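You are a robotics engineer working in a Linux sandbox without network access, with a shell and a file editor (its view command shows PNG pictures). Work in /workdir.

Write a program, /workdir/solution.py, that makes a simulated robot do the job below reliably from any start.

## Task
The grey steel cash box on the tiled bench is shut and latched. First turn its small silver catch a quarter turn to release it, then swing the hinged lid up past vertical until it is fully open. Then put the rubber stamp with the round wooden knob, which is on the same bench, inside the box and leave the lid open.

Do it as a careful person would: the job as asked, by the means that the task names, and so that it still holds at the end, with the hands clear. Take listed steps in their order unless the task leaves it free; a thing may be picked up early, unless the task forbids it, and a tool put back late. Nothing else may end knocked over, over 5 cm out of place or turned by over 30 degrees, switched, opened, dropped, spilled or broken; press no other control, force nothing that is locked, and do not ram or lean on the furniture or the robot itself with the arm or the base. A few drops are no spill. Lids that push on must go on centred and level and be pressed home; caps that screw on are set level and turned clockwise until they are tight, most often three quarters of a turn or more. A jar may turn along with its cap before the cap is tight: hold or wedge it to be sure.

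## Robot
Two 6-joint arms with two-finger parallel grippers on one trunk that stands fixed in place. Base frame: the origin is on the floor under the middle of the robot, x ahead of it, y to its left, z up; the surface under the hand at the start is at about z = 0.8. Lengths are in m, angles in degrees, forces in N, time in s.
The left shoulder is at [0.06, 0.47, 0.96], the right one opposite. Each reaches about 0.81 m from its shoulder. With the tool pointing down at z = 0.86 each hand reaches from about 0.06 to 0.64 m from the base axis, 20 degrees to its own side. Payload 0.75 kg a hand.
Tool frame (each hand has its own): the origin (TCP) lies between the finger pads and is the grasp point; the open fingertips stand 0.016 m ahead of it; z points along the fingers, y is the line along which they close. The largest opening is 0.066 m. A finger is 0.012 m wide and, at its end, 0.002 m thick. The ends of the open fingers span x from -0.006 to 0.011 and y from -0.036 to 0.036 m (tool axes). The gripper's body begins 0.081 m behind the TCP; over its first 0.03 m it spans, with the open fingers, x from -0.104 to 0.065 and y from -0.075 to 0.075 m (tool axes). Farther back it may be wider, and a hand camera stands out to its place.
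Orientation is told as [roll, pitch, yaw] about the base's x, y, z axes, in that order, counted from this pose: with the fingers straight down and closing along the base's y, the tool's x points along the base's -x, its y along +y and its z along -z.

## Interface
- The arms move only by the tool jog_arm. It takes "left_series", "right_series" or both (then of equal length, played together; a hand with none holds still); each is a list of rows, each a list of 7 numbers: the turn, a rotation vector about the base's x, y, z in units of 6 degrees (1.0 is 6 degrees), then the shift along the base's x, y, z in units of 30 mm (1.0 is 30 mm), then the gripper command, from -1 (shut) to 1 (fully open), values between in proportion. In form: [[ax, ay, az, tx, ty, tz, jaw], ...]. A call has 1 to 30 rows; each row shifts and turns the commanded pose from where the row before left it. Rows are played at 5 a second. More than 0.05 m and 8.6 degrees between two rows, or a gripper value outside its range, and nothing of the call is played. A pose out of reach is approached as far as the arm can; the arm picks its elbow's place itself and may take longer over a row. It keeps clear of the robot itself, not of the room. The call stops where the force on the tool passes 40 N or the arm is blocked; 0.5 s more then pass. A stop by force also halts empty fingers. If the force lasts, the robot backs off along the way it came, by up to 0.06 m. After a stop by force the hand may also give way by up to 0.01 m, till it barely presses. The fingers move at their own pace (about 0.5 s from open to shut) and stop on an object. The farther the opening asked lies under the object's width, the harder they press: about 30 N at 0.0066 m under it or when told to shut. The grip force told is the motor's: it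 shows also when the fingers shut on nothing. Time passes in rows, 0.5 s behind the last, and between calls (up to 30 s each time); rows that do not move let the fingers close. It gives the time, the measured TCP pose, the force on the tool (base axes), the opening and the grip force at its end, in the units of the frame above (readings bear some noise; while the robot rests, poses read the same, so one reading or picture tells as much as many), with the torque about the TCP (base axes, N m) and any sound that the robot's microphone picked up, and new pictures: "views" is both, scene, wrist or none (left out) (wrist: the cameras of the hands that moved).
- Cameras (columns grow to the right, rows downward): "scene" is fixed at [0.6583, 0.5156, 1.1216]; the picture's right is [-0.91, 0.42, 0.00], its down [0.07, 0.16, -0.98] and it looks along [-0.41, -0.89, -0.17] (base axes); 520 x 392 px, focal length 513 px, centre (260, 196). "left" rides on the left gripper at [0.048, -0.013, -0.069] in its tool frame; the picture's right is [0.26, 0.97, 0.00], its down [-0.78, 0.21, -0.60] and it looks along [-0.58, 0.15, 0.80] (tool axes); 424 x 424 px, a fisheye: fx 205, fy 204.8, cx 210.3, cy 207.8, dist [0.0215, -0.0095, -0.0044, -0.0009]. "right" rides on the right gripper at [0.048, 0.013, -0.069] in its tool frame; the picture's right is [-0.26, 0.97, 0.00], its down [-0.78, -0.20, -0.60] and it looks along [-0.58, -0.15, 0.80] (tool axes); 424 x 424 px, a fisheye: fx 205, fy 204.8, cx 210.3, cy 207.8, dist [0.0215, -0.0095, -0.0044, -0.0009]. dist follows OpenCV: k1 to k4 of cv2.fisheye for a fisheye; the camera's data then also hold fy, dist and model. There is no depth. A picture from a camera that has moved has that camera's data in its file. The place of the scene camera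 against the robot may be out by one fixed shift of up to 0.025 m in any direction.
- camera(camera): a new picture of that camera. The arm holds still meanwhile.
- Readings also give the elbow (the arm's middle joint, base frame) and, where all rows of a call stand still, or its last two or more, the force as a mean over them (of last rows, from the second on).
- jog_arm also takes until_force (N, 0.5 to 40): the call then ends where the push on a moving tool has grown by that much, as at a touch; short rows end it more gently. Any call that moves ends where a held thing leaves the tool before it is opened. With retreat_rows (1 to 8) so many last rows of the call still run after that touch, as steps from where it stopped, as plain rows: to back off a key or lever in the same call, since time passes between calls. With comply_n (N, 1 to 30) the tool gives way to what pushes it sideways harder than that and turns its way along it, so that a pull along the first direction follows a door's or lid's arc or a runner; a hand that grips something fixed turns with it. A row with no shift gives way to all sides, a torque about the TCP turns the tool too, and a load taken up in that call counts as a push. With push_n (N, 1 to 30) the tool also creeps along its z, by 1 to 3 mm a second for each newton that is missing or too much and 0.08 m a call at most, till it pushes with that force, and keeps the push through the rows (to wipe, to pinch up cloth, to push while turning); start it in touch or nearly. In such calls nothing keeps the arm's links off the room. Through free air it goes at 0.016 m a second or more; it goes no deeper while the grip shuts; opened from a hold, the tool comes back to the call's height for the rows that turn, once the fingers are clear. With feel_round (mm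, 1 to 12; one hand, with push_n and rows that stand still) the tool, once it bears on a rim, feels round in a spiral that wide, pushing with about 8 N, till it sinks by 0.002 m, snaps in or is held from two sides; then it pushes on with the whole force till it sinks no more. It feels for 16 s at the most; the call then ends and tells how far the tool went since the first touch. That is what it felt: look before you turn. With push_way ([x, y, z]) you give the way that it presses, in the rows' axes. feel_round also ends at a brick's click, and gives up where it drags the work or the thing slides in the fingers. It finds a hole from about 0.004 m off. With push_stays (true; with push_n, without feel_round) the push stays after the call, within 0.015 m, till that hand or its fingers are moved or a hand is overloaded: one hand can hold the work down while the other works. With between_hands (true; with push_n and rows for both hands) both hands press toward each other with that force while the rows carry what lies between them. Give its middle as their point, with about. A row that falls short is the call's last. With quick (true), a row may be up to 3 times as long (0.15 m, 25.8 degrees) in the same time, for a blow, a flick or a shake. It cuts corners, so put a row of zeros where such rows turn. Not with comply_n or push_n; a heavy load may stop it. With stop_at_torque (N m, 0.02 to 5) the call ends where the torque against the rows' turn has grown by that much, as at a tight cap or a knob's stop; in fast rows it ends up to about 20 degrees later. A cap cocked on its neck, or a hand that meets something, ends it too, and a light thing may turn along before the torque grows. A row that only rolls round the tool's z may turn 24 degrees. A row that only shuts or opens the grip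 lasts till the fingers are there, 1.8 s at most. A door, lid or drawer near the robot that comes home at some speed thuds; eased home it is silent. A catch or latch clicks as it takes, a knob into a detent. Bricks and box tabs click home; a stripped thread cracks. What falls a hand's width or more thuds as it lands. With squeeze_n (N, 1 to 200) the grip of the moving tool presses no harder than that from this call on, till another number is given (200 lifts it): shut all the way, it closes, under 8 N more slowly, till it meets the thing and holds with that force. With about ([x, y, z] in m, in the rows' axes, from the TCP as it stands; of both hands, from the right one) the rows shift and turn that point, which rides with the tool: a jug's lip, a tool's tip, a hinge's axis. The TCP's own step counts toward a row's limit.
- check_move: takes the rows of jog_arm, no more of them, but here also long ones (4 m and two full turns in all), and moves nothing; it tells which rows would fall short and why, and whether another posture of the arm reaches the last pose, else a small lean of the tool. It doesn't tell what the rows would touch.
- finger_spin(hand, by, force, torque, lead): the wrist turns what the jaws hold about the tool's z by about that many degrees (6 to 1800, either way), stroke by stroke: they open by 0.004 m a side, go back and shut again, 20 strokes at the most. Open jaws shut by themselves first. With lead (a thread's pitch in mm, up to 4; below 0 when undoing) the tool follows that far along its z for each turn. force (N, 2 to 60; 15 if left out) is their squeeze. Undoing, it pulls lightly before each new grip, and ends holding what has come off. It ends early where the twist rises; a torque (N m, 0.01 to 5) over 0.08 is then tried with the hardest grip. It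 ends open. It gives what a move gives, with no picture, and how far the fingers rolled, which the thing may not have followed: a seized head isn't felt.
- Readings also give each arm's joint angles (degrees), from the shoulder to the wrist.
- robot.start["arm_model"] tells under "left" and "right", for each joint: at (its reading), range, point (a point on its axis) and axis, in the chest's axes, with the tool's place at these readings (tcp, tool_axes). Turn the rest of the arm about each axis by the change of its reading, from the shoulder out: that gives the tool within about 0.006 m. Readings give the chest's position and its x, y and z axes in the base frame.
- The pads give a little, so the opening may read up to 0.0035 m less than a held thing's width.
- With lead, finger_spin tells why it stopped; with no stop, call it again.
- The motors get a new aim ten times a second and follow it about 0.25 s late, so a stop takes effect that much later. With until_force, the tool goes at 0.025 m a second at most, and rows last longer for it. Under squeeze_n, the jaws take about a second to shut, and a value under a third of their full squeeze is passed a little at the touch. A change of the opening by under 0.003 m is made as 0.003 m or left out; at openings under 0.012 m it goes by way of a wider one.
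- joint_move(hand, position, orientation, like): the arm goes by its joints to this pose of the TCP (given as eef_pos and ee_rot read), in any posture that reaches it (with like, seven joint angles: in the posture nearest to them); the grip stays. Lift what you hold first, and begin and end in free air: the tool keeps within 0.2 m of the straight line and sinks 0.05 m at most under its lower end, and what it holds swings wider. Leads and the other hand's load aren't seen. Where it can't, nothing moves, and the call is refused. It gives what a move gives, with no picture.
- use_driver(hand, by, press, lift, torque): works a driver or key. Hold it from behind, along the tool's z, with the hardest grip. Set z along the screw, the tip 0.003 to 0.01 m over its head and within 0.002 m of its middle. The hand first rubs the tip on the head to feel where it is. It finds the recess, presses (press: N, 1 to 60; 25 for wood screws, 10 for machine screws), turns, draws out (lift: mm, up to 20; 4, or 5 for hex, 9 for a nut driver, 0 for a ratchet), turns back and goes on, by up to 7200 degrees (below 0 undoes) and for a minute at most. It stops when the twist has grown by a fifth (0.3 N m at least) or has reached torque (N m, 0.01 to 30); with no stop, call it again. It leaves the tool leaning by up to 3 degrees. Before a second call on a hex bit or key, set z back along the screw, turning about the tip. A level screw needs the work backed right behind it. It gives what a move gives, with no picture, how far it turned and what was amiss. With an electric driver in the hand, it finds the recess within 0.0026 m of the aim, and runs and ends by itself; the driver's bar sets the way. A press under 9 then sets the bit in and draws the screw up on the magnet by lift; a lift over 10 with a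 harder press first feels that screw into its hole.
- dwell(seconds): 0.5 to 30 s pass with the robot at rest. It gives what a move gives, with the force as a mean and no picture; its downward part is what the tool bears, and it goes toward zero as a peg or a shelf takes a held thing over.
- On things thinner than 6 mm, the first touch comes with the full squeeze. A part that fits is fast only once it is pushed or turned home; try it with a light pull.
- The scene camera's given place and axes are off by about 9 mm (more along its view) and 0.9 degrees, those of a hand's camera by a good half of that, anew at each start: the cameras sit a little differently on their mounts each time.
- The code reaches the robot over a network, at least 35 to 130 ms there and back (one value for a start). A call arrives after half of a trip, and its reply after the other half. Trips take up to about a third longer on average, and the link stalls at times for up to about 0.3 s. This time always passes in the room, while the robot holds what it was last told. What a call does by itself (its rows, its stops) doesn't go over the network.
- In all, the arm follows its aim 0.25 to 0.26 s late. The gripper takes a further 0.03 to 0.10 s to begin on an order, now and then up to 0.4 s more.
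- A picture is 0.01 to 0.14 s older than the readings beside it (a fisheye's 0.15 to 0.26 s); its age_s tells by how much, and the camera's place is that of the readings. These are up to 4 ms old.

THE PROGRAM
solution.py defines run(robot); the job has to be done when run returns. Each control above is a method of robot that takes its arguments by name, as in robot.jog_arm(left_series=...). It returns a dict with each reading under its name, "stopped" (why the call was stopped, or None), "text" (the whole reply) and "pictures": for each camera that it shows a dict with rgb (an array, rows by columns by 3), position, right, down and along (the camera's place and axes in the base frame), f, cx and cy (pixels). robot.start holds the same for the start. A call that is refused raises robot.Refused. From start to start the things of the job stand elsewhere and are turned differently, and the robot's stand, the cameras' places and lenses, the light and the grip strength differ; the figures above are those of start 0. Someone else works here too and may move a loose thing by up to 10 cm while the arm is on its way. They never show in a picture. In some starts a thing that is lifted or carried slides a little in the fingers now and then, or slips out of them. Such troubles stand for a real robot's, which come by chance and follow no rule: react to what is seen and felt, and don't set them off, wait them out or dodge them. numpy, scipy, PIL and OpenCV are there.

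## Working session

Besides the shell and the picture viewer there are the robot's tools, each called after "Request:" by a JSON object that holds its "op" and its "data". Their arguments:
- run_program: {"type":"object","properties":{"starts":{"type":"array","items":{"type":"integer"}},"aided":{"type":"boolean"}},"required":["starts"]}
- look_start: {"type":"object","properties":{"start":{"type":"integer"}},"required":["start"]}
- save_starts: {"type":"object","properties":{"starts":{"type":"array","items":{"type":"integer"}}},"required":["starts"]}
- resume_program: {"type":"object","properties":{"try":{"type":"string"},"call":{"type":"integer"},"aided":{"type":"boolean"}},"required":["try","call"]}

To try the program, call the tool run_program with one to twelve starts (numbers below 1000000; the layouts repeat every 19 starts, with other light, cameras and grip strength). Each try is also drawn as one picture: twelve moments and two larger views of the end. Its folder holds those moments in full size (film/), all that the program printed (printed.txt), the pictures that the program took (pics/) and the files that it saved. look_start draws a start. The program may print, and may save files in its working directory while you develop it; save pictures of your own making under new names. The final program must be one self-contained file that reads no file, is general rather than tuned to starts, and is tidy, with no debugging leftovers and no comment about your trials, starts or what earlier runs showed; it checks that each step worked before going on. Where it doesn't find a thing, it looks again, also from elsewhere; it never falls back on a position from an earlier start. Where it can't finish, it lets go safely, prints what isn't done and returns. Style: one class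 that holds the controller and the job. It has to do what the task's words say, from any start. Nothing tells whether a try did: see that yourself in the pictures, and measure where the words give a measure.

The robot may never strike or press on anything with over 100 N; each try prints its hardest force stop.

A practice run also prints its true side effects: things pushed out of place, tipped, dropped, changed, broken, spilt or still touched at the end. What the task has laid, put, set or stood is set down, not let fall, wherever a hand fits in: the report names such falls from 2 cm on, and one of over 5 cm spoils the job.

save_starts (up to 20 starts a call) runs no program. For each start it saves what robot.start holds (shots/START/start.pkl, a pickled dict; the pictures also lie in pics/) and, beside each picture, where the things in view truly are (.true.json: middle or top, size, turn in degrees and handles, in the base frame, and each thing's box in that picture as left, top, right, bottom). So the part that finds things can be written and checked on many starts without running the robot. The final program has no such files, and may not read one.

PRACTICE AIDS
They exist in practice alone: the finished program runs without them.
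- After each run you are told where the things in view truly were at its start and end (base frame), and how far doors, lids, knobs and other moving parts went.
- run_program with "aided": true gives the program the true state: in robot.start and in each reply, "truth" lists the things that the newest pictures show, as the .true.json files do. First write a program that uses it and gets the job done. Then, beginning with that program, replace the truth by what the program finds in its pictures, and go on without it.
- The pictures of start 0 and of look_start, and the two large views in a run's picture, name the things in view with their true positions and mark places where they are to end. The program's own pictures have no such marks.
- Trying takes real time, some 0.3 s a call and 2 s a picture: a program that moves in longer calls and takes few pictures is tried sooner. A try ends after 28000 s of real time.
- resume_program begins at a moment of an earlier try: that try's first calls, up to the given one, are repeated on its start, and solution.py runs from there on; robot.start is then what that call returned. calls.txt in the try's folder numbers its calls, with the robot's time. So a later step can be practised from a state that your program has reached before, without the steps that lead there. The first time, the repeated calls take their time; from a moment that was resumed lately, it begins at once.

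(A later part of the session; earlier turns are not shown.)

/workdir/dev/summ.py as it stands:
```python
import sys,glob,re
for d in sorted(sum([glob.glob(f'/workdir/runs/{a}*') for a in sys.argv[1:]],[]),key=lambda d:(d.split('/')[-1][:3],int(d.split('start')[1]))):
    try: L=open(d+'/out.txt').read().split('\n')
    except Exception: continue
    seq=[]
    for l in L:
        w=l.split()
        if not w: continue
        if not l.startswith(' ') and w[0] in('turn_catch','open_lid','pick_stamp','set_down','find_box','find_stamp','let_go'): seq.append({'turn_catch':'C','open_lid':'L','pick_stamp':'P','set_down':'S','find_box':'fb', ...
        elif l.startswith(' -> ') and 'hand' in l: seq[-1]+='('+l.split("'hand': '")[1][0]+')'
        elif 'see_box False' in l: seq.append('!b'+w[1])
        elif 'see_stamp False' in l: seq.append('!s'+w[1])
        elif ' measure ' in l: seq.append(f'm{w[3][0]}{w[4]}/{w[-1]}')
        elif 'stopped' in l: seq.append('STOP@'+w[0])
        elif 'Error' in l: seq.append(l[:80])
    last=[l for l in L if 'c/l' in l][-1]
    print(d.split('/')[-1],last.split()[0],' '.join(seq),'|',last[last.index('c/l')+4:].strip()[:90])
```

View /workdir/runs/014_start9/film.png

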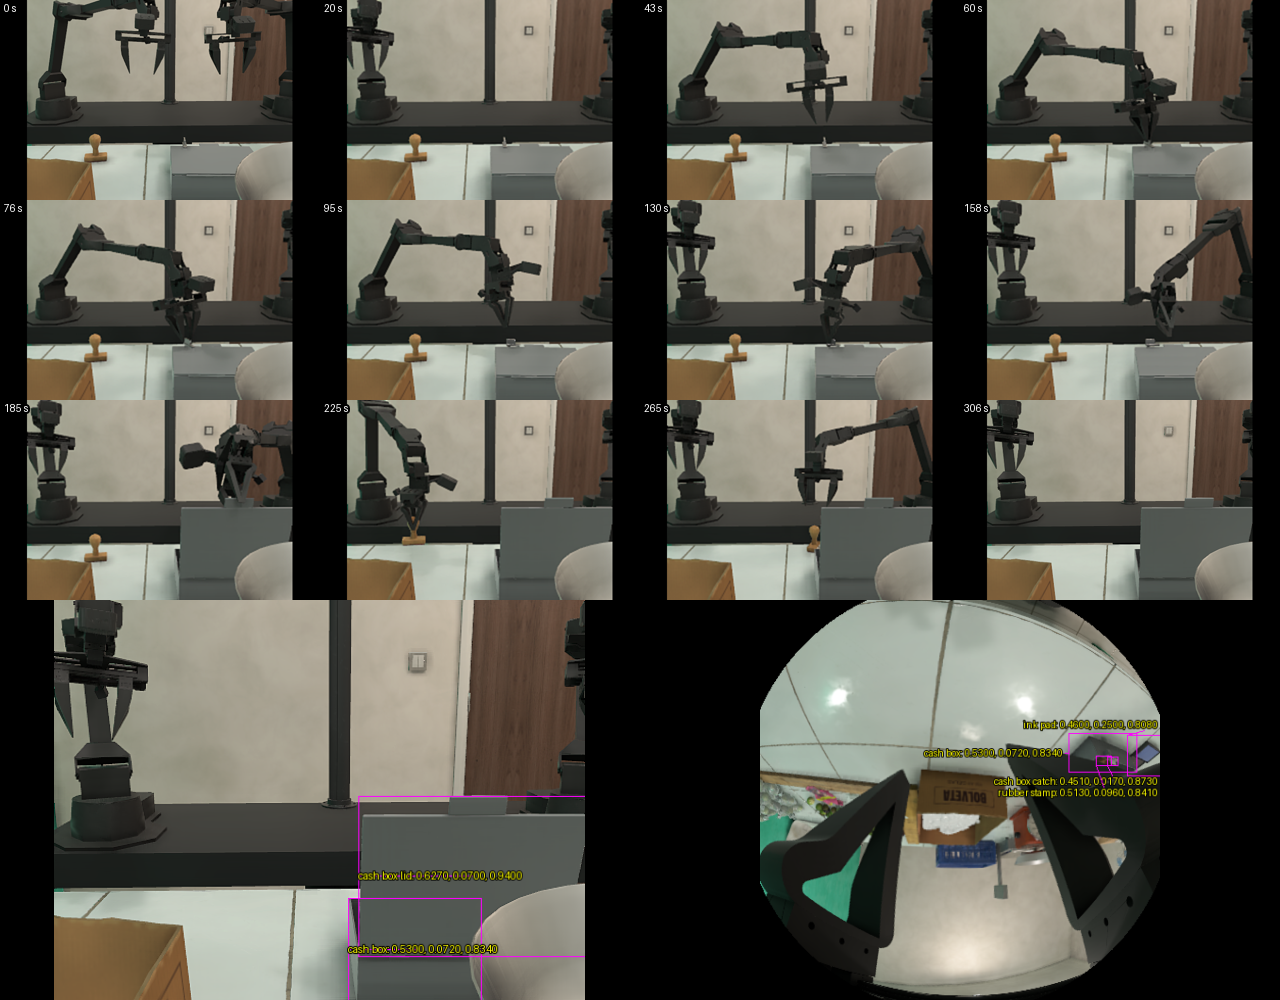

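```bash
cd /workdir && sed -n 18,110p runs/014_start9/out.txt | cut -c1-200
```

```text
    30.5 l 18  [303.4, 382.5, 1071.9] F [9.0, -4.7, 9.2] -0.01 gap 0.0658 0.1 c/l [-0.0, -0.0] [0.523, 0.06, 0.834] 177.0 0 st [0.384, -0.242, 0.839] 0  
    37.2 r 30  [439.9, -115.6, 1002.0] F [-15.5, -15.8, -6.9] 0.07 gap 0.0241 0.1 c/l [-0.0, -0.0] [0.523, 0.06, 0.834] 177.0 0 st [0.384, -0.242, 0.839] 0  
    40.0 r 11  [426.6, -18.7, 923.0] F [-9.1, -11.9, -0.3] 0.01 gap 0.0241 0.0 c/l [-0.0, -0.0] [0.523, 0.06, 0.834] 177.0 0 st [0.384, -0.242, 0.839] 0  
    41.4 r 4  [427.0, -16.6, 941.4] F [17.9, 22.9, 1.3] 0.09 gap 0.0241 0.1 c/l [-0.0, -0.0] [0.523, 0.06, 0.834] 177.0 0 st [0.384, -0.242, 0.839] 0  
   settle [0.2, 2.4, 1.3] [0.4, -0.1, -0.1]
    42.1 r 1  [427.0, -16.7, 941.5] F [16.2, 21.7, 1.6] 0.04 gap 0.0241 0.0 c/l [-0.0, -0.0] [0.523, 0.06, 0.834] 177.0 0 st [0.384, -0.242, 0.839] 0  
  # 5 see_box True lid 0 [0.87, 0.89, 113] [526.8, 54.6] 178 err [-1.4, -5.7] 0.1 arm [-2.4, -1.1, 1.6] [-3.0, -4.5, 4.2] 0.0
    43.5 r 3  [436.6, -15.1, 936.2] F [-20.4, -24.0, -5.6] 0.01 gap 0.0241 0.1 c/l [-0.0, -0.0] [0.523, 0.06, 0.834] 177.0 0 st [0.384, -0.242, 0.839] 0  
    44.5 r 2  [438.6, -12.3, 938.5] F [-20.2, -24.9, -5.3] 0.03 gap 0.0241 0.0 c/l [-0.0, -0.0] [0.523, 0.06, 0.834] 177.0 0 st [0.384, -0.242, 0.839] 0  
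   settle [0.8, 0.3, 0.1] [0.0, 0.1, -0.4]
    45.3 r 1  [438.6, -12.2, 938.6] F [-19.4, -23.6, -5.7] 0.04 gap 0.0241 0.1 c/l [-0.0, -0.0] [0.523, 0.06, 0.834] 177.0 0 st [0.384, -0.242, 0.839] 0  
  # 6 see_box True lid 0 [0.9, 0.9, 111] [526.8, 54.7] 178 err [-1.4, -5.6] 0.2 arm [-2.4, -1.1, 0.7] [-3.1, -4.4, 4.0] 0.0
    46.6 r 3  [442.9, -9.3, 911.3] F [4.1, 6.2, 6.5] 0.0 gap 0.0241 0.1 c/l [-0.0, -0.0] [0.523, 0.06, 0.834] 177.0 0 st [0.384, -0.242, 0.839] 0  
   settle [0.4, -0.2, -0.7] [0.1, 0.0, 0.4]
    47.4 r 1  [442.8, -9.5, 910.8] F [4.2, 5.3, 6.1] -0.01 gap 0.0241 0.0 c/l [-0.0, -0.0] [0.523, 0.06, 0.834] 177.0 0 st [0.384, -0.242, 0.839] 0  
  # 7 see_box True lid 0 [0.87, 0.87, 107] [527.0, 54.0] 177 err [-1.1, -6.4] -0.1 arm [-3.0, -1.0, 0.3] [-3.1, -4.4, 3.9] 0.0
    48.8 r 3  [445.6, -8.3, 887.6] F [-10.0, -12.7, 0.2] 0.0 gap 0.0241 0.1 c/l [-0.0, -0.0] [0.523, 0.06, 0.834] 177.0 0 st [0.384, -0.242, 0.839] 0  
    49.8 r 2  [446.1, -7.4, 892.7] F [-21.6, -24.8, -3.9] 0.0 gap 0.0241 0.0 c/l [-0.0, -0.0] [0.523, 0.06, 0.834] 177.0 0 st [0.384, -0.242, 0.839] 0  
    50.8 r 2  [447.0, -5.5, 886.4] F [8.2, 10.7, 4.9] -0.03 gap 0.0241 0.0 c/l [-0.0, -0.0] [0.523, 0.06, 0.834] 177.0 0 st [0.384, -0.242, 0.839] 0  
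    51.8 r 2  [446.2, -7.6, 894.1] F [-6.8, -6.2, -6.9] 0.0 gap 0.0241 0.0 c/l [-0.0, -0.0] [0.523, 0.06, 0.834] 177.0 0 st [0.384, -0.242, 0.839] 0  
    52.8 r 2  [448.1, -5.9, 892.7] F [6.2, 9.1, -3.8] -0.05 gap 0.0241 0.0 c/l [-0.0, -0.0] [0.523, 0.06, 0.834] 177.0 0 st [0.384, -0.242, 0.839] 0  
   settle [1.3, 0.9, 1.8] [0.3, -0.1, -0.1]
    54.4 r 4  [448.3, -5.7, 892.9] F [17.3, 20.8, 1.1] -0.01 gap 0.0043 32.9 c/l [0.1, -0.0] [0.523, 0.061, 0.834] 177.0 0 st [0.384, -0.242, 0.839] 0  
    57.0 r 10 15 [451.4, -3.8, 892.3] F [8.9, 9.8, 18.4] -0.06 gap 0.0045 33.4 c/l [0.3, -0.0] [0.525, 0.064, 0.834] 177.0 0 st [0.384, -0.242, 0.839] 0  
    59.6 r 24 15 [450.4, 1.8, 892.6] F [17.3, 21.0, 8.0] 0.1 gap 0.0037 32.7 c/l [35.7, -0.0] [0.525, 0.064, 0.834] 177.0 0 st [0.384, -0.242, 0.839] 0 stopped in row 10 (right hand): the force on the
    63.2 r 15 1 [450.4, 1.7, 892.6] F [0.2, 2.1, 2.7] -0.01 gap 0.0037 33.5 c/l [35.6, -0.0] [0.525, 0.065, 0.834] 177.0 0 st [0.384, -0.242, 0.839] 0  
    64.8 r 4  [450.7, 1.0, 892.4] F [-6.9, -7.3, -1.6] -0.01 gap 0.0158 0.1 c/l [35.6, -0.0] [0.525, 0.065, 0.834] 177.0 0 st [0.384, -0.242, 0.839] 0  
    66.4 r 5  [442.3, -6.3, 936.7] F [-3.1, -4.4, -8.6] 0.03 gap 0.0158 0.1 c/l [35.6, -0.0] [0.525, 0.065, 0.834] 177.0 0 st [0.384, -0.242, 0.839] 0  
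   settle [0.6, 1.1, -4.2] [-0.5, 0.3, -0.4]
    68.0 r 4  [441.9, -5.8, 938.1] F [-0.5, -1.0, -7.6] 0.0 gap 0.0517 0.1 c/l [35.6, -0.0] [0.525, 0.065, 0.834] 177.0 0 st [0.384, -0.242, 0.839] 0  
    68.8 r 1  [442.0, -5.6, 938.6] F [-0.3, 0.3, -6.6] -0.04 gap 0.0517 0.0 c/l [35.6, -0.0] [0.525, 0.065, 0.834] 177.0 0 st [0.384, -0.242, 0.839] 0  
  # 8 see_box True lid 0 [0.9, 0.9, 93] [529.4, 59.3] 177 err [-1.9, -4.5] 0.3 arm [-3.0, -1.0, 0.2] [-3.2, -4.4, 3.8] 0.0
  # 8 measure catch 36 0.68 true 35.6
turn_catch
plan_catch
 -> {'hand': 'right', 'aim': [0.22, 0.16, -0.96], 'flip': 1} 0.2
    70.8 r 5  [437.5, -7.2, 936.2] F [22.4, 25.3, 4.0] -0.03 gap 0.0237 0.1 c/l [35.6, -0.0] [0.525, 0.065, 0.834] 177.0 0 st [0.384, -0.242, 0.839] 0  
    71.8 r 2  [435.4, -9.1, 939.0] F [19.8, 23.9, 0.4] 0.02 gap 0.0237 0.1 c/l [35.6, -0.0] [0.525, 0.065, 0.834] 177.0 0 st [0.384, -0.242, 0.839] 0  
   settle [-1.2, -1.7, -0.2] [-0.2, 0.3, -0.2]
    72.5 r 1  [435.2, -9.3, 939.1] F [12.9, 14.4, -2.2] 0.02 gap 0.0237 0.1 c/l [35.6, -0.0] [0.525, 0.065, 0.834] 177.0 0 st [0.384, -0.242, 0.839] 0  
  # 9 see_box True lid 0 [0.86, 0.86, 82] [529.4, 59.1] 177 err [-1.9, -4.7] 0.1 arm [-3.0, -1.0, 0.5] [-3.0, -4.5, 3.8] 0.0
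    74.1 r 4  [443.2, 0.1, 912.6] F [-0.4, 1.4, 3.4] -0.02 gap 0.0237 0.0 c/l [35.6, -0.0] [0.525, 0.065, 0.834] 177.0 0 st [0.384, -0.242, 0.839] 0  
   settle [0.6, 2.8, 0.7] [0.9, -0.4, 0.0]
    74.9 r 1  [443.4, 0.2, 912.4] F [1.0, 2.8, 3.7] -0.05 gap 0.0237 0.0 c/l [35.6, -0.0] [0.525, 0.065, 0.834] 177.0 0 st [0.384, -0.242, 0.839] 0  
  # 10 see_box True lid 0 [0.89, 0.89, 72] [529.8, 57.1] 176 err [-1.6, -6.7] -0.8 arm [-3.9, -0.9, 0.4] [-3.1, -4.5, 3.4] 0.0
    76.2 r 3  [448.0, -0.9, 895.1] F [3.3, 4.9, 6.0] -0.05 gap 0.0237 0.1 c/l [35.6, -0.0] [0.525, 0.065, 0.834] 177.0 0 st [0.384, -0.242, 0.839] 0  
    77.4 r 2  [445.6, -3.9, 884.6] F [-18.0, -23.5, -2.5] 0.03 gap 0.0237 0.0 c/l [35.6, -0.0] [0.525, 0.065, 0.834] 177.0 0 st [0.384, -0.242, 0.839] 0  
    78.4 r 2  [448.7, 3.8, 895.7] F [-9.5, -10.5, -5.7] -0.06 gap 0.0237 0.1 c/l [35.6, -0.0] [0.525, 0.065, 0.834] 177.0 0 st [0.384, -0.242, 0.839] 0  
    79.4 r 2  [447.3, -0.7, 883.9] F [20.8, 25.4, 0.2] -0.06 gap 0.0237 0.1 c/l [35.6, -0.0] [0.525, 0.065, 0.834] 177.0 0 st [0.384, -0.242, 0.839] 0  
    80.4 r 2  [448.0, -0.8, 889.6] F [1.4, 0.9, -7.5] -0.01 gap 0.0237 0.1 c/l [35.6, -0.0] [0.525, 0.065, 0.834] 177.0 0 st [0.384, -0.242, 0.839] 0  
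   settle [0.0, -0.7, -1.3] [-0.4, 0.3, 0.1]
    82.0 r 4  [448.1, -1.6, 890.2] F [-4.2, -5.4, -4.3] 0.0 gap 0.0036 33.1 c/l [35.2, -0.0] [0.525, 0.063, 0.834] 178.0 0 st [0.384, -0.242, 0.839] 0  
    84.6 r 10 15 [451.5, 3.2, 889.1] F [8.9, 10.7, 18.7] -0.02 gap 0.0037 32.9 c/l [37.0, -0.0] [0.529, 0.068, 0.834] 177.0 0 st [0.384, -0.242, 0.839] 0  
    88.6 r 24 15 [449.3, 8.3, 889.0] F [4.2, 2.9, 2.0] 0.03 gap 0.0048 32.7 c/l [77.2, -0.0] [0.53, 0.07, 0.834] 176.0 0 st [0.384, -0.242, 0.839] 0 stopped in row 17 (right hand): the force on the to
    92.2 r 15 1 [449.8, 8.7, 889.0] F [12.7, 14.6, 8.9] 0.04 gap 0.0048 32.7 c/l [77.0, -0.0] [0.53, 0.07, 0.834] 176.0 0 st [0.384, -0.242, 0.839] 0  
    93.6 r 4  [451.2, 8.0, 889.3] F [3.0, 2.7, 2.9] 0.02 gap 0.0158 0.0 c/l [77.0, -0.0] [0.53, 0.07, 0.834] 176.0 0 st [0.384, -0.242, 0.839] 0  
    95.3 r 5  [437.4, -1.7, 927.9] F [18.3, 21.1, -0.3] 0.0 gap 0.0158 0.0 c/l [77.0, -0.0] [0.53, 0.07, 0.834] 176.0 0 st [0.384, -0.242, 0.839] 0  
    96.3 r 2  [438.9, -1.3, 937.0] F [20.8, 24.3, 2.1] 0.02 gap 0.0158 0.1 c/l [77.0, -0.0] [0.53, 0.07, 0.834] 176.0 0 st [0.384, -0.242, 0.839] 0  
   settle [-0.1, 0.8, 0.3] [0.1, -0.2, -0.0]
    97.9 r 4  [438.7, -1.7, 936.1] F [19.6, 24.9, 1.4] -0.05 gap 0.0517 0.1 c/l [77.0, -0.0] [0.53, 0.07, 0.834] 176.0 0 st [0.384, -0.242, 0.839] 0  
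    98.7 r 1  [438.7, -1.8, 936.2] F [17.6, 23.5, 2.2] -0.04 gap 0.0517 0.1 c/l [77.0, -0.0] [0.53, 0.07, 0.834] 176.0 0 st [0.384, -0.242, 0.839] 0  
  # 11 see_box True lid 0 [0.85, 0.85, 146] [535.2, 64.0] 176 err [-1.1, -5.8] -0.7 arm [-3.9, -0.9, 0.7] [-3.0, -4.6, 3.3] 0.0
  # 11 measure catch 78 0.7 true 77.0
turn_catch
plan_catch
 -> {'hand': 'left', 'aim': [0.09, -0.19, -0.98], 'flip': -1} 0.2
    105.8 r 30  [369.5, -311.3, 1091.0] F [12.4, 6.9, 7.6] 0.01 gap 0.0517 0.1 c/l [77.0, -0.0] [0.53, 0.07, 0.834] 176.0 0 st [0.384, -0.242, 0.839] 0  
    108.4 r 10  [305.9, -380.0, 1078.3] F [7.9, 4.9, 7.4] -0.01 gap 0.0517 0.1 c/l [77.0, -0.0] [0.53, 0.07, 0.834] 176.0 0 st [0.384, -0.242, 0.839] 0  
    109.6 r 3  [306.5, -378.2, 1052.0] F [0.0, 0.5, 6.1] 0.01 gap 0.0517 0.1 c/l [77.0, -0.0] [0.53, 0.07, 0.834] 176.0 0 st [0.384, -0.242, 0.839] 0  
    116.2 l 30  [447.7, 119.8, 1009.9] F [-16.1, 14.4, -6.4] 0.0 gap 0.0244 0.0 c/l [77.0, -0.0] [0.53, 0.07, 0.834] 176.0 0 st [0.384, -0.242, 0.839] 0  
    119.2 l 12  [439.2, 15.5, 921.5] F [-20.5, 23.7, -5.6] 0.04 gap 0.0244 0.0 c/l [77.0, -0.0] [0.53, 0.07, 0.834] 176.0 0 st [0.384, -0.242, 0.839] 0  
    120.6 l 4  [438.7, 15.2, 942.5] F [22.6, -24.7, 3.5] 0.01 gap 0.0244 0.0 c/l [77.0, -0.0] [0.53, 0.07, 0.834] 176.0 0 st [0.384, -0.242, 0.839] 0  
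    121.6 l 2  [436.9, 15.5, 942.5] F [-2.7, 1.5, 2.2] 0.05 gap 0.0244 0.1 c/l [77.0, -0.0] [0.53, 0.07, 0.834] 176.0 0 st [0.384, -0.242, 0.839] 0  
   settle [-1.2, -0.7, 0.8] [-0.3, 0.2, -0.5]
    122.4 l 1  [436.9, 15.6, 942.2] F [-2.8, 1.6, 2.0] 0.06 gap 0.0244 0.2 c/l [77.0, -0.0] [0.53, 0.07, 0.834] 176.0 0 st [0.384, -0.242, 0.839] 0  
  # 12 see_box True lid 0 [0.86, 0.86, 73] [536.0, 64.5] 176 err [-0.3, -5.2] -0.5 arm [1.7, 0.9, -1.1] [1.6, 0.0, 0.8] 0.0
    123.8 l 2  [440.5, 17.6, 939.3] F [-13.3, 14.7, -3.5] 0.02 gap 0.0244 0.1 c/l [77.0, -0.0] [0.53, 0.07, 0.834] 176.0 0 st [0.384, -0.242, 0.839] 0  
   settle [-0.8, 0.8, -1.9] [0.2, 0.3, 0.7]
    124.5 l 1  [440.7, 17.6, 939.2] F [-8.6, 10.6, -0.7] -0.02 gap 0.0244 0.0 c/l [77.0, -0.0] [0.53, 0.07, 0.834] 176.0 0 st [0.384, -0.242, 0.839] 0  
  # 13 see_box True lid 0 [0.82, 0.82, 73] [535.9, 64.3] 176 err [-0.4, -5.4] -0.5 arm [1.8, 1.0, -1.2] [1.6, 0.0, 0.5] 0.0
    126.6 l 3  [444.5, 11.3, 912.5] F [1.2, 0.1, 4.4] -0.01 gap 0.0244 0.1 c/l [77.0, -0.0] [0.53, 0.07, 0.834] 176.0 0 st [0.384, -0.242, 0.839] 0  
   settle [1.0, 0.1, -1.4] [-0.2, -0.1, -0.5]
    127.4 l 1  [444.4, 11.3, 912.2] F [1.0, 0.2, 5.2] 0.01 gap 0.0244 0.1 c/l [77.0, -0.0] [0.53, 0.07, 0.834] 176.0 0 st [0.384, -0.242, 0.839] 0  
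  # 14 see_box True lid 0 [0.83, 0.83, 58] [535.9, 65.0] 176 err [-0.4, -4.7] -0.2 arm [1.5, 0.8, -1.4] [1.8, -0.1, 1.1] 0.0
    129.5 l 3  [445.8, 7.0, 894.2] F [5.8, -5.5, 6.4] -0.04 gap 0.0244 0.1 c/l [77.0, -0.0] [0.53, 0.07, 0.834] 176.0 0 st [0.384, -0.242, 0.839] 0  
    130.5 l 2  [446.4, 7.8, 892.2] F [2.2, -3.2, 4.8] 0.03 gap 0.0244 0.0 c/l [77.0, -0.0] [0.53, 0.07, 0.834] 176.0 0 st [0.384, -0.242, 0.839] 0  
   settle [0.4, 0.3, -0.3] [0.0, 0.1, 0.2]
    132.1 l 4  [446.0, 7.8, 891.1] F [0.8, -2.2, 5.8] -0.06 gap 0.0046 33.3 c/l [76.4, -0.0] [0.531, 0.07, 0.834] 177.0 0 st [0.384, -0.242, 0.839] 0  
    134.7 l 10 15 [446.8, 7.4, 890.8] F [4.3, -4.1, 17.9] -0.04 gap 0.0048 32.7 c/l [76.2, -0.0] [0.531, 0.07, 0.834] 177.0 0 st [0.384, -0.242, 0.839] 0  
    140.1 l 24 15 [447.9, 6.5, 890.8] F [3.9, -2.8, 18.6] -0.74 gap 0.0046 33.1 c/l [90.0, -0.0] [0.532, 0.069, 0.834] 177.0 0 st [0.384, -0.242, 0.839] 0  
    143.7 l 15 1 [446.9, 7.0, 891.0] F [-0.1, 1.2, 9.8] -0.57 gap 0.0045 33.2 c/l [90.0, -0.0] [0.529, 0.072, 0.834] 179.0 0 st [0.384, -0.242, 0.839] 0  
    145.5 l 4  [447.0, 7.7, 891.8] F [-15.4, 18.4, -3.7] 0.0 gap 0.0163 0.1 c/l [90.0, -0.0] [0.529, 0.072, 0.834] 179.0 0 st [0.384, -0.242, 0.839] 0  ["left hand out of reach, approached as far as t
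    147.3 l 6  [441.6, 17.2, 936.7] F [1.1, -1.2, -7.9] -0.02 gap 0.0163 0.0 c/l [90.0, -0.0] [0.529, 0.072, 0.834] 179.0 0 st [0.384, -0.242, 0.839] 0  
```

Request:
{"op": "run_program", "data": {"starts": [10,11,12,13,14,15,16,17,18], "aided": true}}

```text
start 10: the program ran to its end; ended at 169 s after 85 calls; force stops 0; side effects: none; picture: runs/015_start10/film.png
truly, at the start (base frame, m): cash box catch middle [0.383, 0.099, 0.873], turned to -0.0 degrees (shut 0.0, open 90.0); cash box lid middle [0.459, 0.037, 0.865], turned to -0.0 degrees (shut 0.0, open 100.0); rubber stamp middle [0.344, -0.166, 0.839], turned 144.0 degrees; cash box middle [0.458, 0.04, 0.834], turned 100.0 degrees; ink pad middle [0.41, 0.35, 0.808], turned -90.0 degrees
truly, at the end (base frame, m): cash box catch middle [0.388, 0.106, 0.873], turned to 90.0 degrees (shut 0.0, open 90.0); cash box lid middle [0.483, -0.052, 0.94], turned to 100.0 degrees (shut 0.0, open 100.0); rubber stamp middle [0.344, -0.166, 0.839], turned 144.0 degrees; cash box middle [0.461, 0.043, 0.834], turned 103.0 degrees; ink pad middle [0.41, 0.35, 0.808], turned -90.0 degrees; clear bag middle [0.822, -0.196, 0.86], its own corners [[0.717, -0.103, 0.853], [0.68, -0.201, 0.858], [0.929, -0.286, 0.864], [0.96, -0.179, 0.859]], 95% lying open; welded bag block middle [0.837, -0.212, 0.842], turned -89.0 degrees; cardboard box middle [0.829, -0.193, 0.868], turned -91.0 degrees; clear bag middle [0.82, -0.157, 0.854], its own corners [[0.675, -0.135, 0.857], [0.703, -0.244, 0.857], [0.963, -0.179, 0.854], [0.934, -0.075, 0.833]], 100% lying open; clear bag middle [0.863, -0.245, 0.857], its own corners [[0.732, -0.181, 0.856], [0.725, -0.292, 0.856], [0.989, -0.304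, 0.868], [0.996, -0.206, 0.858]], 98% lying open; welded bag block middle [0.833, -0.214, 0.818], turned -91.0 degrees; clear bag middle [0.882, -0.194, 0.857], its own corners [[0.751, -0.258, 0.861], [0.836, -0.329, 0.86], [1.006, -0.131, 0.867], [0.926, -0.075, 0.854]], 97% lying open; clear bag middle [0.89, -0.183, 0.87], its own corners [[0.767, -0.129, 0.862], [0.762, -0.238, 0.858], [1.006, -0.224, 0.866], [1.005, -0.124, 0.867]], 87% lying open; clear bag middle [0.9, -0.204, 0.863], its own corners [[0.76, -0.206, 0.862], [0.803, -0.306, 0.863], [1.012, -0.197, 0.892], [0.993, -0.103, 0.86]], 89% lying open
truly, parts that move: cash box catch turns from 0 (shut) to 90 (open) degrees: -0 at the start, -0 to 90 on the way, 90 at the end; cash box lid turns from 0 (shut) to 100 (open) degrees: -0 at the start, -0 to 100 on the way, 100 at the end; scale needle turns from -60 (shut) to 410 (open) degrees: -0 at the start, -0 to -0 on the way, -0 at the end; zero screw turns from -150 (shut) to 150 (open) degrees: 0 at the start, 0 to 0 on the way, 0 at the end
EXC RuntimeError('the stamp is out of reach')

start 11: the program ran to its end; ended at 208 s after 95 calls; force stops 0; side effects: none; picture: runs/015_start11/film.png
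truly, at the start (base frame, m): cash box catch middle [0.483, -0.052, 0.873], turned to -0.0 degrees (shut 0.0, open 90.0); cash box lid middle [0.499, 0.044, 0.865], turned to -0.0 degrees (shut 0.0, open 100.0); rubber stamp middle [0.475, -0.382, 0.839], turned -152.0 degrees; cash box middle [0.496, 0.042, 0.834], turned -141.0 degrees; ink pad middle [0.46, 0.25, 0.808], turned -90.0 degrees
truly, at the end (base frame, m): cash box catch middle [0.409, -0.047, 0.873], turned to 90.0 degrees (shut 0.0, open 90.0); cash box lid middle [0.498, 0.114, 0.94], turned to 100.0 degrees (shut 0.0, open 100.0); rubber stamp middle [0.432, 0.016, 0.841], turned -122.0 degrees; cash box middle [0.427, 0.047, 0.834], turned -137.0 degrees; ink pad middle [0.46, 0.25, 0.808], turned -90.0 degrees
truly, parts that move: cash box catch turns from 0 (shut) to 90 (open) degrees: -0 at the start, -0 to 90 on the way, 90 at the end; cash box lid turns from 0 (shut) to 100 (open) degrees: -0 at the start, -0 to 100 on the way, 100 at the end

start 12: the program ran to its end; ended at 180 s after 87 calls; force stops 0; side effects: none; picture: runs/015_start12/film.png
truly, at the start (base frame, m): cash box catch middle [0.317, -0.08, 0.873], turned to -0.0 degrees (shut 0.0, open 90.0); cash box lid middle [0.397, -0.025, 0.865], turned to -0.0 degrees (shut 0.0, open 100.0); rubber stamp middle [0.408, -0.318, 0.839], turned 140.0 degrees; cash box middle [0.394, -0.024, 0.834], turned 173.0 degrees; ink pad middle [0.46, 0.3, 0.808], turned -90.0 degrees
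truly, at the end (base frame, m): cash box catch middle [0.314, -0.069, 0.873], turned to 90.0 degrees (shut 0.0, open 90.0); cash box lid middle [0.494, -0.029, 0.94], turned to 100.0 degrees (shut 0.0, open 100.0); rubber stamp middle [0.399, -0.021, 0.841], turned -117.0 degrees; cash box middle [0.396, -0.02, 0.834], turned 175.0 degrees; ink pad middle [0.46, 0.3, 0.808], turned -90.0 degrees
truly, parts that move: cash box catch turns from 0 (shut) to 90 (open) degrees: -0 at the start, -0 to 90 on the way, 90 at the end; cash box lid turns from 0 (shut) to 100 (open) degrees: -0 at the start, -0 to 100 on the way, 100 at the end; scale needle turns from -60 (shut) to 410 (open) degrees: -0 at the start, -0 to -0 on the way, -0 at the end

start 13: the program ran to its end; ended at 185 s after 95 calls; force stops 0; side effects: cash box was pushed out of place; picture: runs/015_start13/film.png
truly, at the start (base frame, m): cash box catch middle [0.449, -0.075, 0.873], turned to -0.0 degrees (shut 0.0, open 90.0); cash box lid middle [0.415, 0.017, 0.865], turned to -0.0 degrees (shut 0.0, open 100.0); rubber stamp middle [0.589, -0.242, 0.839], turned -1.0 degrees; cash box middle [0.414, 0.013, 0.834], turned -110.0 degrees; ink pad middle [0.46, 0.3, 0.808], turned -90.0 degrees
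truly, at the end (base frame, m): cash box catch middle [0.438, -0.142, 0.873], turned to 90.0 degrees (shut 0.0, open 90.0); cash box lid middle [0.432, 0.042, 0.94], turned to 100.0 degrees (shut 0.0, open 100.0); rubber stamp middle [0.408, -0.053, 0.841], turned 15.0 degrees; cash box middle [0.405, -0.052, 0.834], turned -106.0 degrees; ink pad middle [0.46, 0.3, 0.808], turned -90.0 degrees
truly, parts that move: cash box catch turns from 0 (shut) to 90 (open) degrees: -0 at the start, -0 to 90 on the way, 90 at the end; cash box lid turns from 0 (shut) to 100 (open) degrees: -0 at the start, -0 to 100 on the way, 100 at the end

start 14: the program ran to its end; ended at 182 s after 84 calls; force stops 0; side effects: none; picture: runs/015_start14/film.png
truly, at the start (base frame, m): cash box catch middle [0.387, 0.138, 0.873], turned to -0.0 degrees (shut 0.0, open 90.0); cash box lid middle [0.456, 0.069, 0.865], turned to -0.0 degrees (shut 0.0, open 100.0); rubber stamp middle [0.364, -0.126, 0.839], turned 25.0 degrees; cash box middle [0.456, 0.072, 0.834], turned 94.0 degrees; ink pad middle [0.41, 0.3, 0.808], turned -90.0 degrees
truly, at the end (base frame, m): cash box catch middle [0.397, 0.141, 0.873], turned to 90.0 degrees (shut 0.0, open 90.0); cash box lid middle [0.468, -0.029, 0.94], turned to 100.0 degrees (shut 0.0, open 100.0); rubber stamp middle [0.408, 0.077, 0.841], turned 8.0 degrees; cash box middle [0.46, 0.068, 0.834], turned 95.0 degrees; ink pad middle [0.41, 0.3, 0.808], turned -90.0 degrees
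truly, parts that move: cash box catch turns from 0 (shut) to 90 (open) degrees: -0 at the start, -0 to 90 on the way, 90 at the end; cash box lid turns from 0 (shut) to 100 (open) degrees: -0 at the start, -0 to 100 on the way, 100 at the end; scale needle turns from -60 (shut) to 410 (open) degrees: -0 at the start, -0 to -0 on the way, -0 at the end

start 15: the program ran to its end; ended at 200 s after 93 calls; force stops 0; side effects: none; picture: runs/015_start15/film.png
truly, at the start (base frame, m): cash box catch middle [0.27, -0.032, 0.873], turned to -0.0 degrees (shut 0.0, open 90.0); cash box lid middle [0.359, -0.073, 0.865], turned to -0.0 degrees (shut 0.0, open 100.0); rubber stamp middle [0.33, -0.235, 0.839], turned 5.0 degrees; cash box middle [0.357, -0.069, 0.834], turned 114.0 degrees; ink pad middle [0.41, 0.25, 0.808], turned -90.0 degrees
truly, at the end (base frame, m): cash box catch middle [0.274, -0.022, 0.873], turned to 90.0 degrees (shut 0.0, open 90.0); cash box lid middle [0.398, -0.157, 0.94], turned to 100.0 degrees (shut 0.0, open 100.0); rubber stamp middle [0.359, -0.071, 0.841], turned -172.0 degrees; cash box middle [0.357, -0.068, 0.834], turned 115.0 degrees; ink pad middle [0.41, 0.25, 0.808], turned -90.0 degrees
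truly, parts that move: cash box catch turns from 0 (shut) to 90 (open) degrees: -0 at the start, -0 to 90 on the way, 90 at the end; cash box lid turns from 0 (shut) to 100 (open) degrees: -0 at the start, -0 to 100 on the way, 100 at the end

start 16: the program ran to its end; ended at 202 s after 93 calls; force stops 0; side effects: none; picture: runs/015_start16/film.png
truly, at the start (base frame, m): cash box catch middle [0.405, 0.002, 0.873], turned to -0.0 degrees (shut 0.0, open 90.0); cash box lid middle [0.42, 0.098, 0.865], turned to -0.0 degrees (shut 0.0, open 100.0); rubber stamp middle [0.48, -0.122, 0.839], turned 50.0 degrees; cash box middle [0.417, 0.096, 0.834], turned -140.0 degrees; ink pad middle [0.46, 0.3, 0.808], turned -90.0 degrees
truly, at the end (base frame, m): cash box catch middle [0.42, -0.078, 0.873], turned to 90.0 degrees (shut 0.0, open 90.0); cash box lid middle [0.507, 0.085, 0.94], turned to 100.0 degrees (shut 0.0, open 100.0); rubber stamp middle [0.421, 0.003, 0.841], turned -10.0 degrees; cash box middle [0.437, 0.017, 0.834], turned -136.0 degrees; ink pad middle [0.46, 0.3, 0.808], turned -90.0 degrees
truly, parts that move: cash box catch turns from 0 (shut) to 90 (open) degrees: -0 at the start, -0 to 90 on the way, 90 at the end; cash box lid turns from 0 (shut) to 100 (open) degrees: -0 at the start, -0 to 100 on the way, 100 at the end; scale needle turns from -60 (shut) to 410 (open) degrees: -0 at the start, -0 to -0 on the way, -0 at the end; dial scale cradle slides from -2 (shut) to 16 (open) mm: -0 at the start, -0 to -0 on the way, -0 at the end

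start 17: the program ran to its end; ended at 232 s after 117 calls; force stops 0; side effects: none; picture: runs/015_start17/film.png
truly, at the start (base frame, m): cash box catch middle [0.449, 0.039, 0.873], turned to -0.0 degrees (shut 0.0, open 90.0); cash box lid middle [0.543, 0.066, 0.865], turned to -0.0 degrees (shut 0.0, open 100.0); rubber stamp middle [0.494, -0.233, 0.839], turned -26.0 degrees; cash box middle [0.539, 0.068, 0.834], turned 155.0 degrees; ink pad middle [0.46, 0.35, 0.808], turned -90.0 degrees
truly, at the end (base frame, m): cash box catch middle [0.452, 0.043, 0.873], turned to 90.0 degrees (shut 0.0, open 90.0); cash box lid middle [0.636, 0.033, 0.94], turned to 100.0 degrees (shut 0.0, open 100.0); rubber stamp middle [0.494, -0.233, 0.839], turned -26.0 degrees; cash box middle [0.544, 0.068, 0.834], turned 159.0 degrees; ink pad middle [0.46, 0.35, 0.808], turned -90.0 degrees
truly, parts that move: cash box catch turns from 0 (shut) to 90 (open) degrees: -0 at the start, -0 to 90 on the way, 90 at the end; cash box lid turns from 0 (shut) to 100 (open) degrees: -0 at the start, -0 to 100 on the way, 100 at the end; scale needle turns from -60 (shut) to 410 (open) degrees: -0 at the start, -0 to -0 on the way, -0 at the end; zero screw turns from -150 (shut) to 150 (open) degrees: 0 at the start, 0 to 0 on the way, 0 at the end; dial scale cradle slides from -2 (shut) to 16 (open) mm: -0 at the start, -0 to -0 on the way, -0 at the end
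EXC RuntimeError('the stamp is not in the box')

start 18: the program ran to its end; ended at 279 s after 127 calls; force stops 1, the hardest at 40 N; side effects: none; picture: runs/015_start18/film.png
truly, at the start (base frame, m): cash box catch middle [0.443, 0.013, 0.873], turned to -0.0 degrees (shut 0.0, open 90.0); cash box lid middle [0.504, 0.089, 0.865], turned to -0.0 degrees (shut 0.0, open 100.0); rubber stamp middle [0.312, -0.251, 0.839], turned -13.0 degrees; cash box middle [0.501, 0.088, 0.834], turned -170.0 degrees; ink pad middle [0.41, 0.3, 0.808], turned -90.0 degrees
truly, at the end (base frame, m): cash box catch middle [0.439, 0.014, 0.873], turned to 90.0 degrees (shut 0.0, open 90.0); cash box lid middle [0.598, 0.106, 0.94], turned to 100.0 degrees (shut 0.0, open 100.0); rubber stamp middle [0.498, 0.113, 0.841], turned 137.0 degrees; cash box middle [0.503, 0.086, 0.834], turned -168.0 degrees; ink pad middle [0.41, 0.3, 0.808], turned -90.0 degrees
truly, parts that move: cash box catch turns from 0 (shut) to 90 (open) degrees: -0 at the start, -0 to 90 on the way, 90 at the end; cash box lid turns from 0 (shut) to 100 (open) degrees: -0 at the start, -0 to 100 on the way, 100 at the end; scale needle turns from -60 (shut) to 410 (open) degrees: -0 at the start, -0 to -0 on the way, -0 at the end; dial scale cradle slides from -2 (shut) to 16 (open) mm: -0 at the start, -0 to -0 on the way, -0 at the end; zero screw turns from -150 (shut) to 150 (open) degrees: 0 at the start, 0 to 0 on the way, 0 at the end
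```

```bash
cd /workdir && python dev/summ.py 015; grep -n "stopped" runs/015_start18/out.txt | cut -c1-260; echo; sed -n 14,62p runs/015_start13/out.txt | cut -c1-170
```

```text
015_start10 169.2 fs fb C(l) mc90/90.0 L(l) ml98/100.0(r) P fs(r) P fs(r) P fs(r) P fs     raise RuntimeError("the stamp is out of reach") RuntimeError: the stamp is out of reach | [90.0, 100.0] [0.461, 0.043, 0.834] 103.0 0 st [0.344, -0.166, 0.839] 0
015_start11 207.6 fs fb C(r) fb C(r) mc87/90.0 L(l) ml102/100.0(r) P S ml100/100.0 | [90.0, 100.0] [0.427, 0.047, 0.834] -137.0 0 st [0.432, 0.016, 0.841] 0
015_start12 179.9 fs fb C(r) mc90/90.0 L(r) ml100/100.0(r) P S ml100/100.0 | [90.0, 100.0] [0.396, -0.02, 0.834] 175.0 0 st [0.399, -0.021, 0.841] 0
015_start13 184.9 fs fb C(r) mc90/90.0 L(r) fb L(r) ml100/100.0(r) P S ml100/100.0 | [90.0, 100.0] [0.405, -0.052, 0.834] -106.0 0 st [0.408, -0.053, 0.841] 0
015_start14 181.9 fs fb C(l) mc90/90.0 L(l) ml100/100.0(r) P S ml100/100.0 | [90.0, 100.0] [0.46, 0.068, 0.834] 95.0 0 st [0.408, 0.077, 0.841] 0
015_start15 200.3 fs fb C(r) mc90/90.0 L(l) ml100/100.0(r) P S ml102/100.0 | [90.0, 100.0] [0.357, -0.068, 0.834] 115.0 0 st [0.359, -0.071, 0.841] 0
015_start16 202.0 fs fb C(r) mc90/90.0 L(l) fb L(r) ml100/100.0(r) P S ml100/100.0 | [90.0, 100.0] [0.437, 0.017, 0.834] -136.0 0 st [0.421, 0.003, 0.841] 0
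015_start17 232.2 fs fb C(l) mc90/90.0 L(l) ml102/100.0(r) P fs(r) P fs(r) P fs(r) P fs(r) P fs(r) P fs     raise RuntimeError(missing) RuntimeError: the stamp is not in the box | [90.0, 100.0] [0.544, 0.068, 0.834] 159.0 0 st [0.494, -0.233, 0.839] 0
015_start18 278.8 fs fb C(l) STOP@51.4 mc81/80.2 C(l) mc90/90.0 L(l) ml100/100.0(r) P S fs(l) P S ml100/100.0 | [90.0, 100.0] [0.503, 0.086, 0.834] -168.0 0 st [0.498, 0.113, 0.841] 0
33:    51.4 l 24 15 [431.9, 6.5, 889.7] F [12.6, -17.9, 8.0] 0.09 gap 0.0053 33.0 c/l [76.7, -0.0] [0.501, 0.087, 0.834] -170.0 0 st [0.312, -0.251, 0.839] 0 stopped in row 21 (left hand): the force on the tool passed its limit at 40 N (the readings are from a

    25.5 l 1  [340.9, 162.5, 1126.7] F [-6.7, 9.8, -8.4] 0.01 gap 0.0656 0.0 c/l [-0.0, -0.0] [0.414, 0.013, 0.834] -110.0 0 st [0.589, -0.242, 0.839] 0  
  # 4 see_box True lid 0 [0.83, 0.84, 161] [417.1, 12.4] -111 err [1.6, -5.7] -1.2 arm [0.0, -0.0, 0.3] [-2.5, -0.5, 0.0] 0.0
turn_catch
plan_catch
 -> {'hand': 'right', 'aim': [0.0, 0.0, -1.0], 'flip': 1} 0.1
    30.6 l 17  [301.3, 384.4, 1070.6] F [7.1, -4.8, 6.6] -0.02 gap 0.0656 0.2 c/l [-0.0, -0.0] [0.414, 0.013, 0.834] -110.0 0 st [0.589, -0.242, 0.839] 0  
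    37.1 r 30  [446.7, -167.4, 1007.3] F [-14.3, -11.6, -5.9] 0.0 gap 0.0236 0.0 c/l [-0.0, -0.0] [0.414, 0.013, 0.834] -110.0 0 st [0.589, -0.242, 0.839] 0  
    40.1 r 12  [448.6, -83.7, 927.6] F [-20.0, -20.3, -5.0] -0.01 gap 0.0236 0.0 c/l [-0.0, -0.0] [0.414, 0.013, 0.834] -110.0 0 st [0.589, -0.242, 0.839] 0  
    41.4 r 4  [450.7, -83.2, 940.2] F [9.7, 9.2, -2.4] 0.02 gap 0.0236 0.0 c/l [-0.0, -0.0] [0.414, 0.013, 0.834] -110.0 0 st [0.589, -0.242, 0.839] 0  
    42.4 r 2  [447.8, -82.9, 942.0] F [19.0, 17.9, 2.2] -0.05 gap 0.0236 0.0 c/l [-0.0, -0.0] [0.414, 0.013, 0.834] -110.0 0 st [0.589, -0.242, 0.839] 0  
   settle [-0.4, 1.0, 1.0] [0.2, 0.0, 0.1]
    43.1 r 1  [447.6, -82.7, 942.2] F [14.9, 13.9, 1.3] 0.01 gap 0.0236 0.1 c/l [-0.0, -0.0] [0.414, 0.013, 0.834] -110.0 0 st [0.589, -0.242, 0.839] 0  
  # 5 see_box True lid 0 [0.89, 0.9, 109] [419.8, 15.5] -110 err [4.2, -2.6] 0.0 arm [0.4, -0.9, 0.8] [2.9, -0.1, -1.4] 0.0
    44.2 r 2  [451.4, -80.2, 938.4] F [-21.1, -21.9, -5.7] -0.01 gap 0.0236 0.1 c/l [-0.0, -0.0] [0.414, 0.013, 0.834] -110.0 0 st [0.589, -0.242, 0.839] 0  
   settle [-1.1, -1.0, -1.8] [-0.5, 0.6, 0.1]
    44.9 r 1  [451.5, -80.1, 938.5] F [-20.8, -21.5, -5.1] 0.0 gap 0.0236 0.0 c/l [-0.0, -0.0] [0.414, 0.013, 0.834] -110.0 0 st [0.589, -0.242, 0.839] 0  
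  # 6 see_box True lid 0 [0.9, 0.9, 108] [419.9, 15.5] -110 err [4.3, -2.6] 0.0 arm [0.3, -0.8, 0.2] [2.9, -0.1, -1.3] 0.0
    46.2 r 3  [453.5, -78.6, 913.0] F [21.6, 21.8, 0.7] -0.01 gap 0.0236 0.0 c/l [-0.0, -0.0] [0.414, 0.013, 0.834] -110.0 0 st [0.589, -0.242, 0.839] 0  
   settle [0.8, 0.6, 0.2] [0.2, -0.7, -0.2]
    46.9 r 1  [453.5, -78.5, 913.2] F [10.6, 12.3, -2.0] -0.01 gap 0.0236 0.0 c/l [-0.0, -0.0] [0.414, 0.013, 0.834] -110.0 0 st [0.589, -0.242, 0.839] 0  
  # 7 see_box True lid 0 [0.85, 0.85, 93] [419.8, 15.5] -110 err [4.2, -2.5] 0.0 arm [0.4, -0.9, 0.3] [3.1, -0.1, -1.5] 0.0
    48.4 r 4  [448.9, -79.3, 889.0] F [4.0, 4.0, 4.6] -0.04 gap 0.0236 0.0 c/l [-0.0, -0.0] [0.414, 0.013, 0.834] -110.0 0 st [0.589, -0.242, 0.839] 0  
    49.3 r 2  [453.2, -79.7, 890.9] F [-19.1, -19.8, -2.6] 0.05 gap 0.0236 0.0 c/l [-0.0, -0.0] [0.414, 0.013, 0.834] -110.0 0 st [0.589, -0.242, 0.839] 0  
   settle [0.6, -0.6, 0.2] [-0.4, -0.1, -0.5]
    50.9 r 4  [453.0, -79.6, 890.8] F [-5.7, -5.6, 2.1] 0.02 gap 0.0036 33.7 c/l [-0.0, -0.0] [0.414, 0.013, 0.834] -110.0 0 st [0.589, -0.242, 0.839] 0  
    53.4 r 10 15 [453.7, -79.0, 890.7] F [7.0, 6.9, 19.4] 0.08 gap 0.0036 33.3 c/l [-0.0, -0.0] [0.415, 0.013, 0.834] -110.0 0 st [0.589, -0.242, 0.839] 0  
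    58.7 r 24 15 [448.3, -80.1, 887.4] F [6.2, 9.3, 19.0] -0.61 gap 0.0043 32.6 c/l [90.0, -0.0] [0.416, 0.015, 0.834] -108.0 0 st [0.589, -0.242, 0.839] 0  
    62.3 r 15 1 [447.6, -81.8, 887.5] F [-11.0, -9.9, 5.1] -0.3 gap 0.0041 32.9 c/l [90.0, -0.0] [0.412, 0.012, 0.834] -106.0 0 st [0.589, -0.242, 0.839] 0  
    63.8 r 4  [447.7, -81.9, 884.4] F [3.7, 4.5, 5.5] -0.07 gap 0.0162 0.1 c/l [90.0, -0.0] [0.412, 0.012, 0.834] -106.0 0 st [0.589, -0.242, 0.839] 0  
    65.6 r 6  [448.7, -86.7, 931.9] F [-0.3, 0.1, -7.9] -0.02 gap 0.0162 0.0 c/l [90.0, -0.0] [0.412, 0.012, 0.834] -106.0 0 st [0.589, -0.242, 0.839] 0  
   settle [3.2, -1.5, -2.3] [-0.2, 0.0, 0.8]
    67.1 r 4  [449.2, -86.6, 937.3] F [-1.0, 0.1, -6.0] 0.02 gap 0.052 0.0 c/l [90.0, -0.0] [0.412, 0.012, 0.834] -106.0 0 st [0.589, -0.242, 0.839] 0  
    67.8 r 1  [449.3, -86.6, 937.6] F [-0.9, 1.3, -4.6] -0.01 gap 0.052 0.1 c/l [90.0, -0.0] [0.412, 0.012, 0.834] -106.0 0 st [0.589, -0.242, 0.839] 0  
  # 8 see_box True lid 0 [0.9, 0.9, 122] [416.9, 15.1] -106 err [3.2, -2.4] 0.2 arm [0.4, -0.8, 0.6] [3.3, -0.0, -1.4] 0.0
  # 8 measure catch 90 0.7 true 90.0
open_lid
plan_lid
 -> {'hand': 'right', 'flip': 1, 'first': [35, -10], 'last': [35, 10], 'slide': 0} 0.8
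    70.2 l 4  [308.0, 379.3, 1050.9] F [-3.8, 3.9, 0.8] -0.03 gap 0.0656 0.0 c/l [90.0, -0.0] [0.412, 0.012, 0.834] -106.0 0 st [0.589, -0.242, 0.839] 0  
    76.8 r 30  [408.8, -61.8, 965.4] F [16.0, 10.2, -2.9] 0.34 gap 0.036 0.0 c/l [90.0, -0.0] [0.412, 0.012, 0.834] -106.0 0 st [0.589, -0.242, 0.839] 0  
    80.1 r 14  [393.4, -105.6, 899.4] F [13.5, 7.1, -5.6] 0.32 gap 0.036 0.0 c/l [90.0, -0.0] [0.405, -0.053, 0.834] -106.0 0 st [0.589, -0.242, 0.839] 0  
    81.5 r 4  [394.2, -103.8, 893.0] F [1.6, 1.6, 5.9] 0.23 gap 0.036 0.0 c/l [90.0, -0.0] [0.405, -0.053, 0.834] -106.0 0 st [0.589, -0.242, 0.839] 0  
    82.4 r 2  [395.4, -105.7, 903.5] F [11.1, 8.7, -5.2] -0.18 gap 0.036 0.0 c/l [90.0, -0.0] [0.405, -0.053, 0.834] -106.0 0 st [0.589, -0.242, 0.839] 0  
    83.3 r 2  [397.6, -106.2, 899.3] F [-11.1, -8.0, 2.3] 0.17 gap 0.036 0.1 c/l [90.0, -0.0] [0.405, -0.053, 0.834] -106.0 0 st [0.589, -0.242, 0.839] 0  
   settle [1.1, -0.7, 0.1] [0.2, -0.3, -0.1]
    84.1 r 1  [397.9, -106.1, 899.3] F [-9.8, -7.7, 2.9] 0.2 gap 0.036 0.0 c/l [90.0, -0.0] [0.405, -0.053, 0.834] -106.0 0 st [0.589, -0.242, 0.839] 0  
  # 9 see_box True lid 0 [0.92, 0.92, 80] [397.9, -40.4] -102 err [-8.8, 6.6] 3.7 arm [0.2, -0.4, 2.4] [0.8, 0.4, -0.6] 0.0
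    86.0 r 2  [398.4, -106.0, 899.4] F [-8.0, -5.7, 2.4] 0.17 gap 0.036 0.1 c/l [90.0, -0.0] [0.405, -0.053, 0.834] -106.0 0 st [0.589, -0.242, 0.839] 0  
   settle [0.5, 0.1, 0.1] [-0.0, -0.1, -0.0]
```

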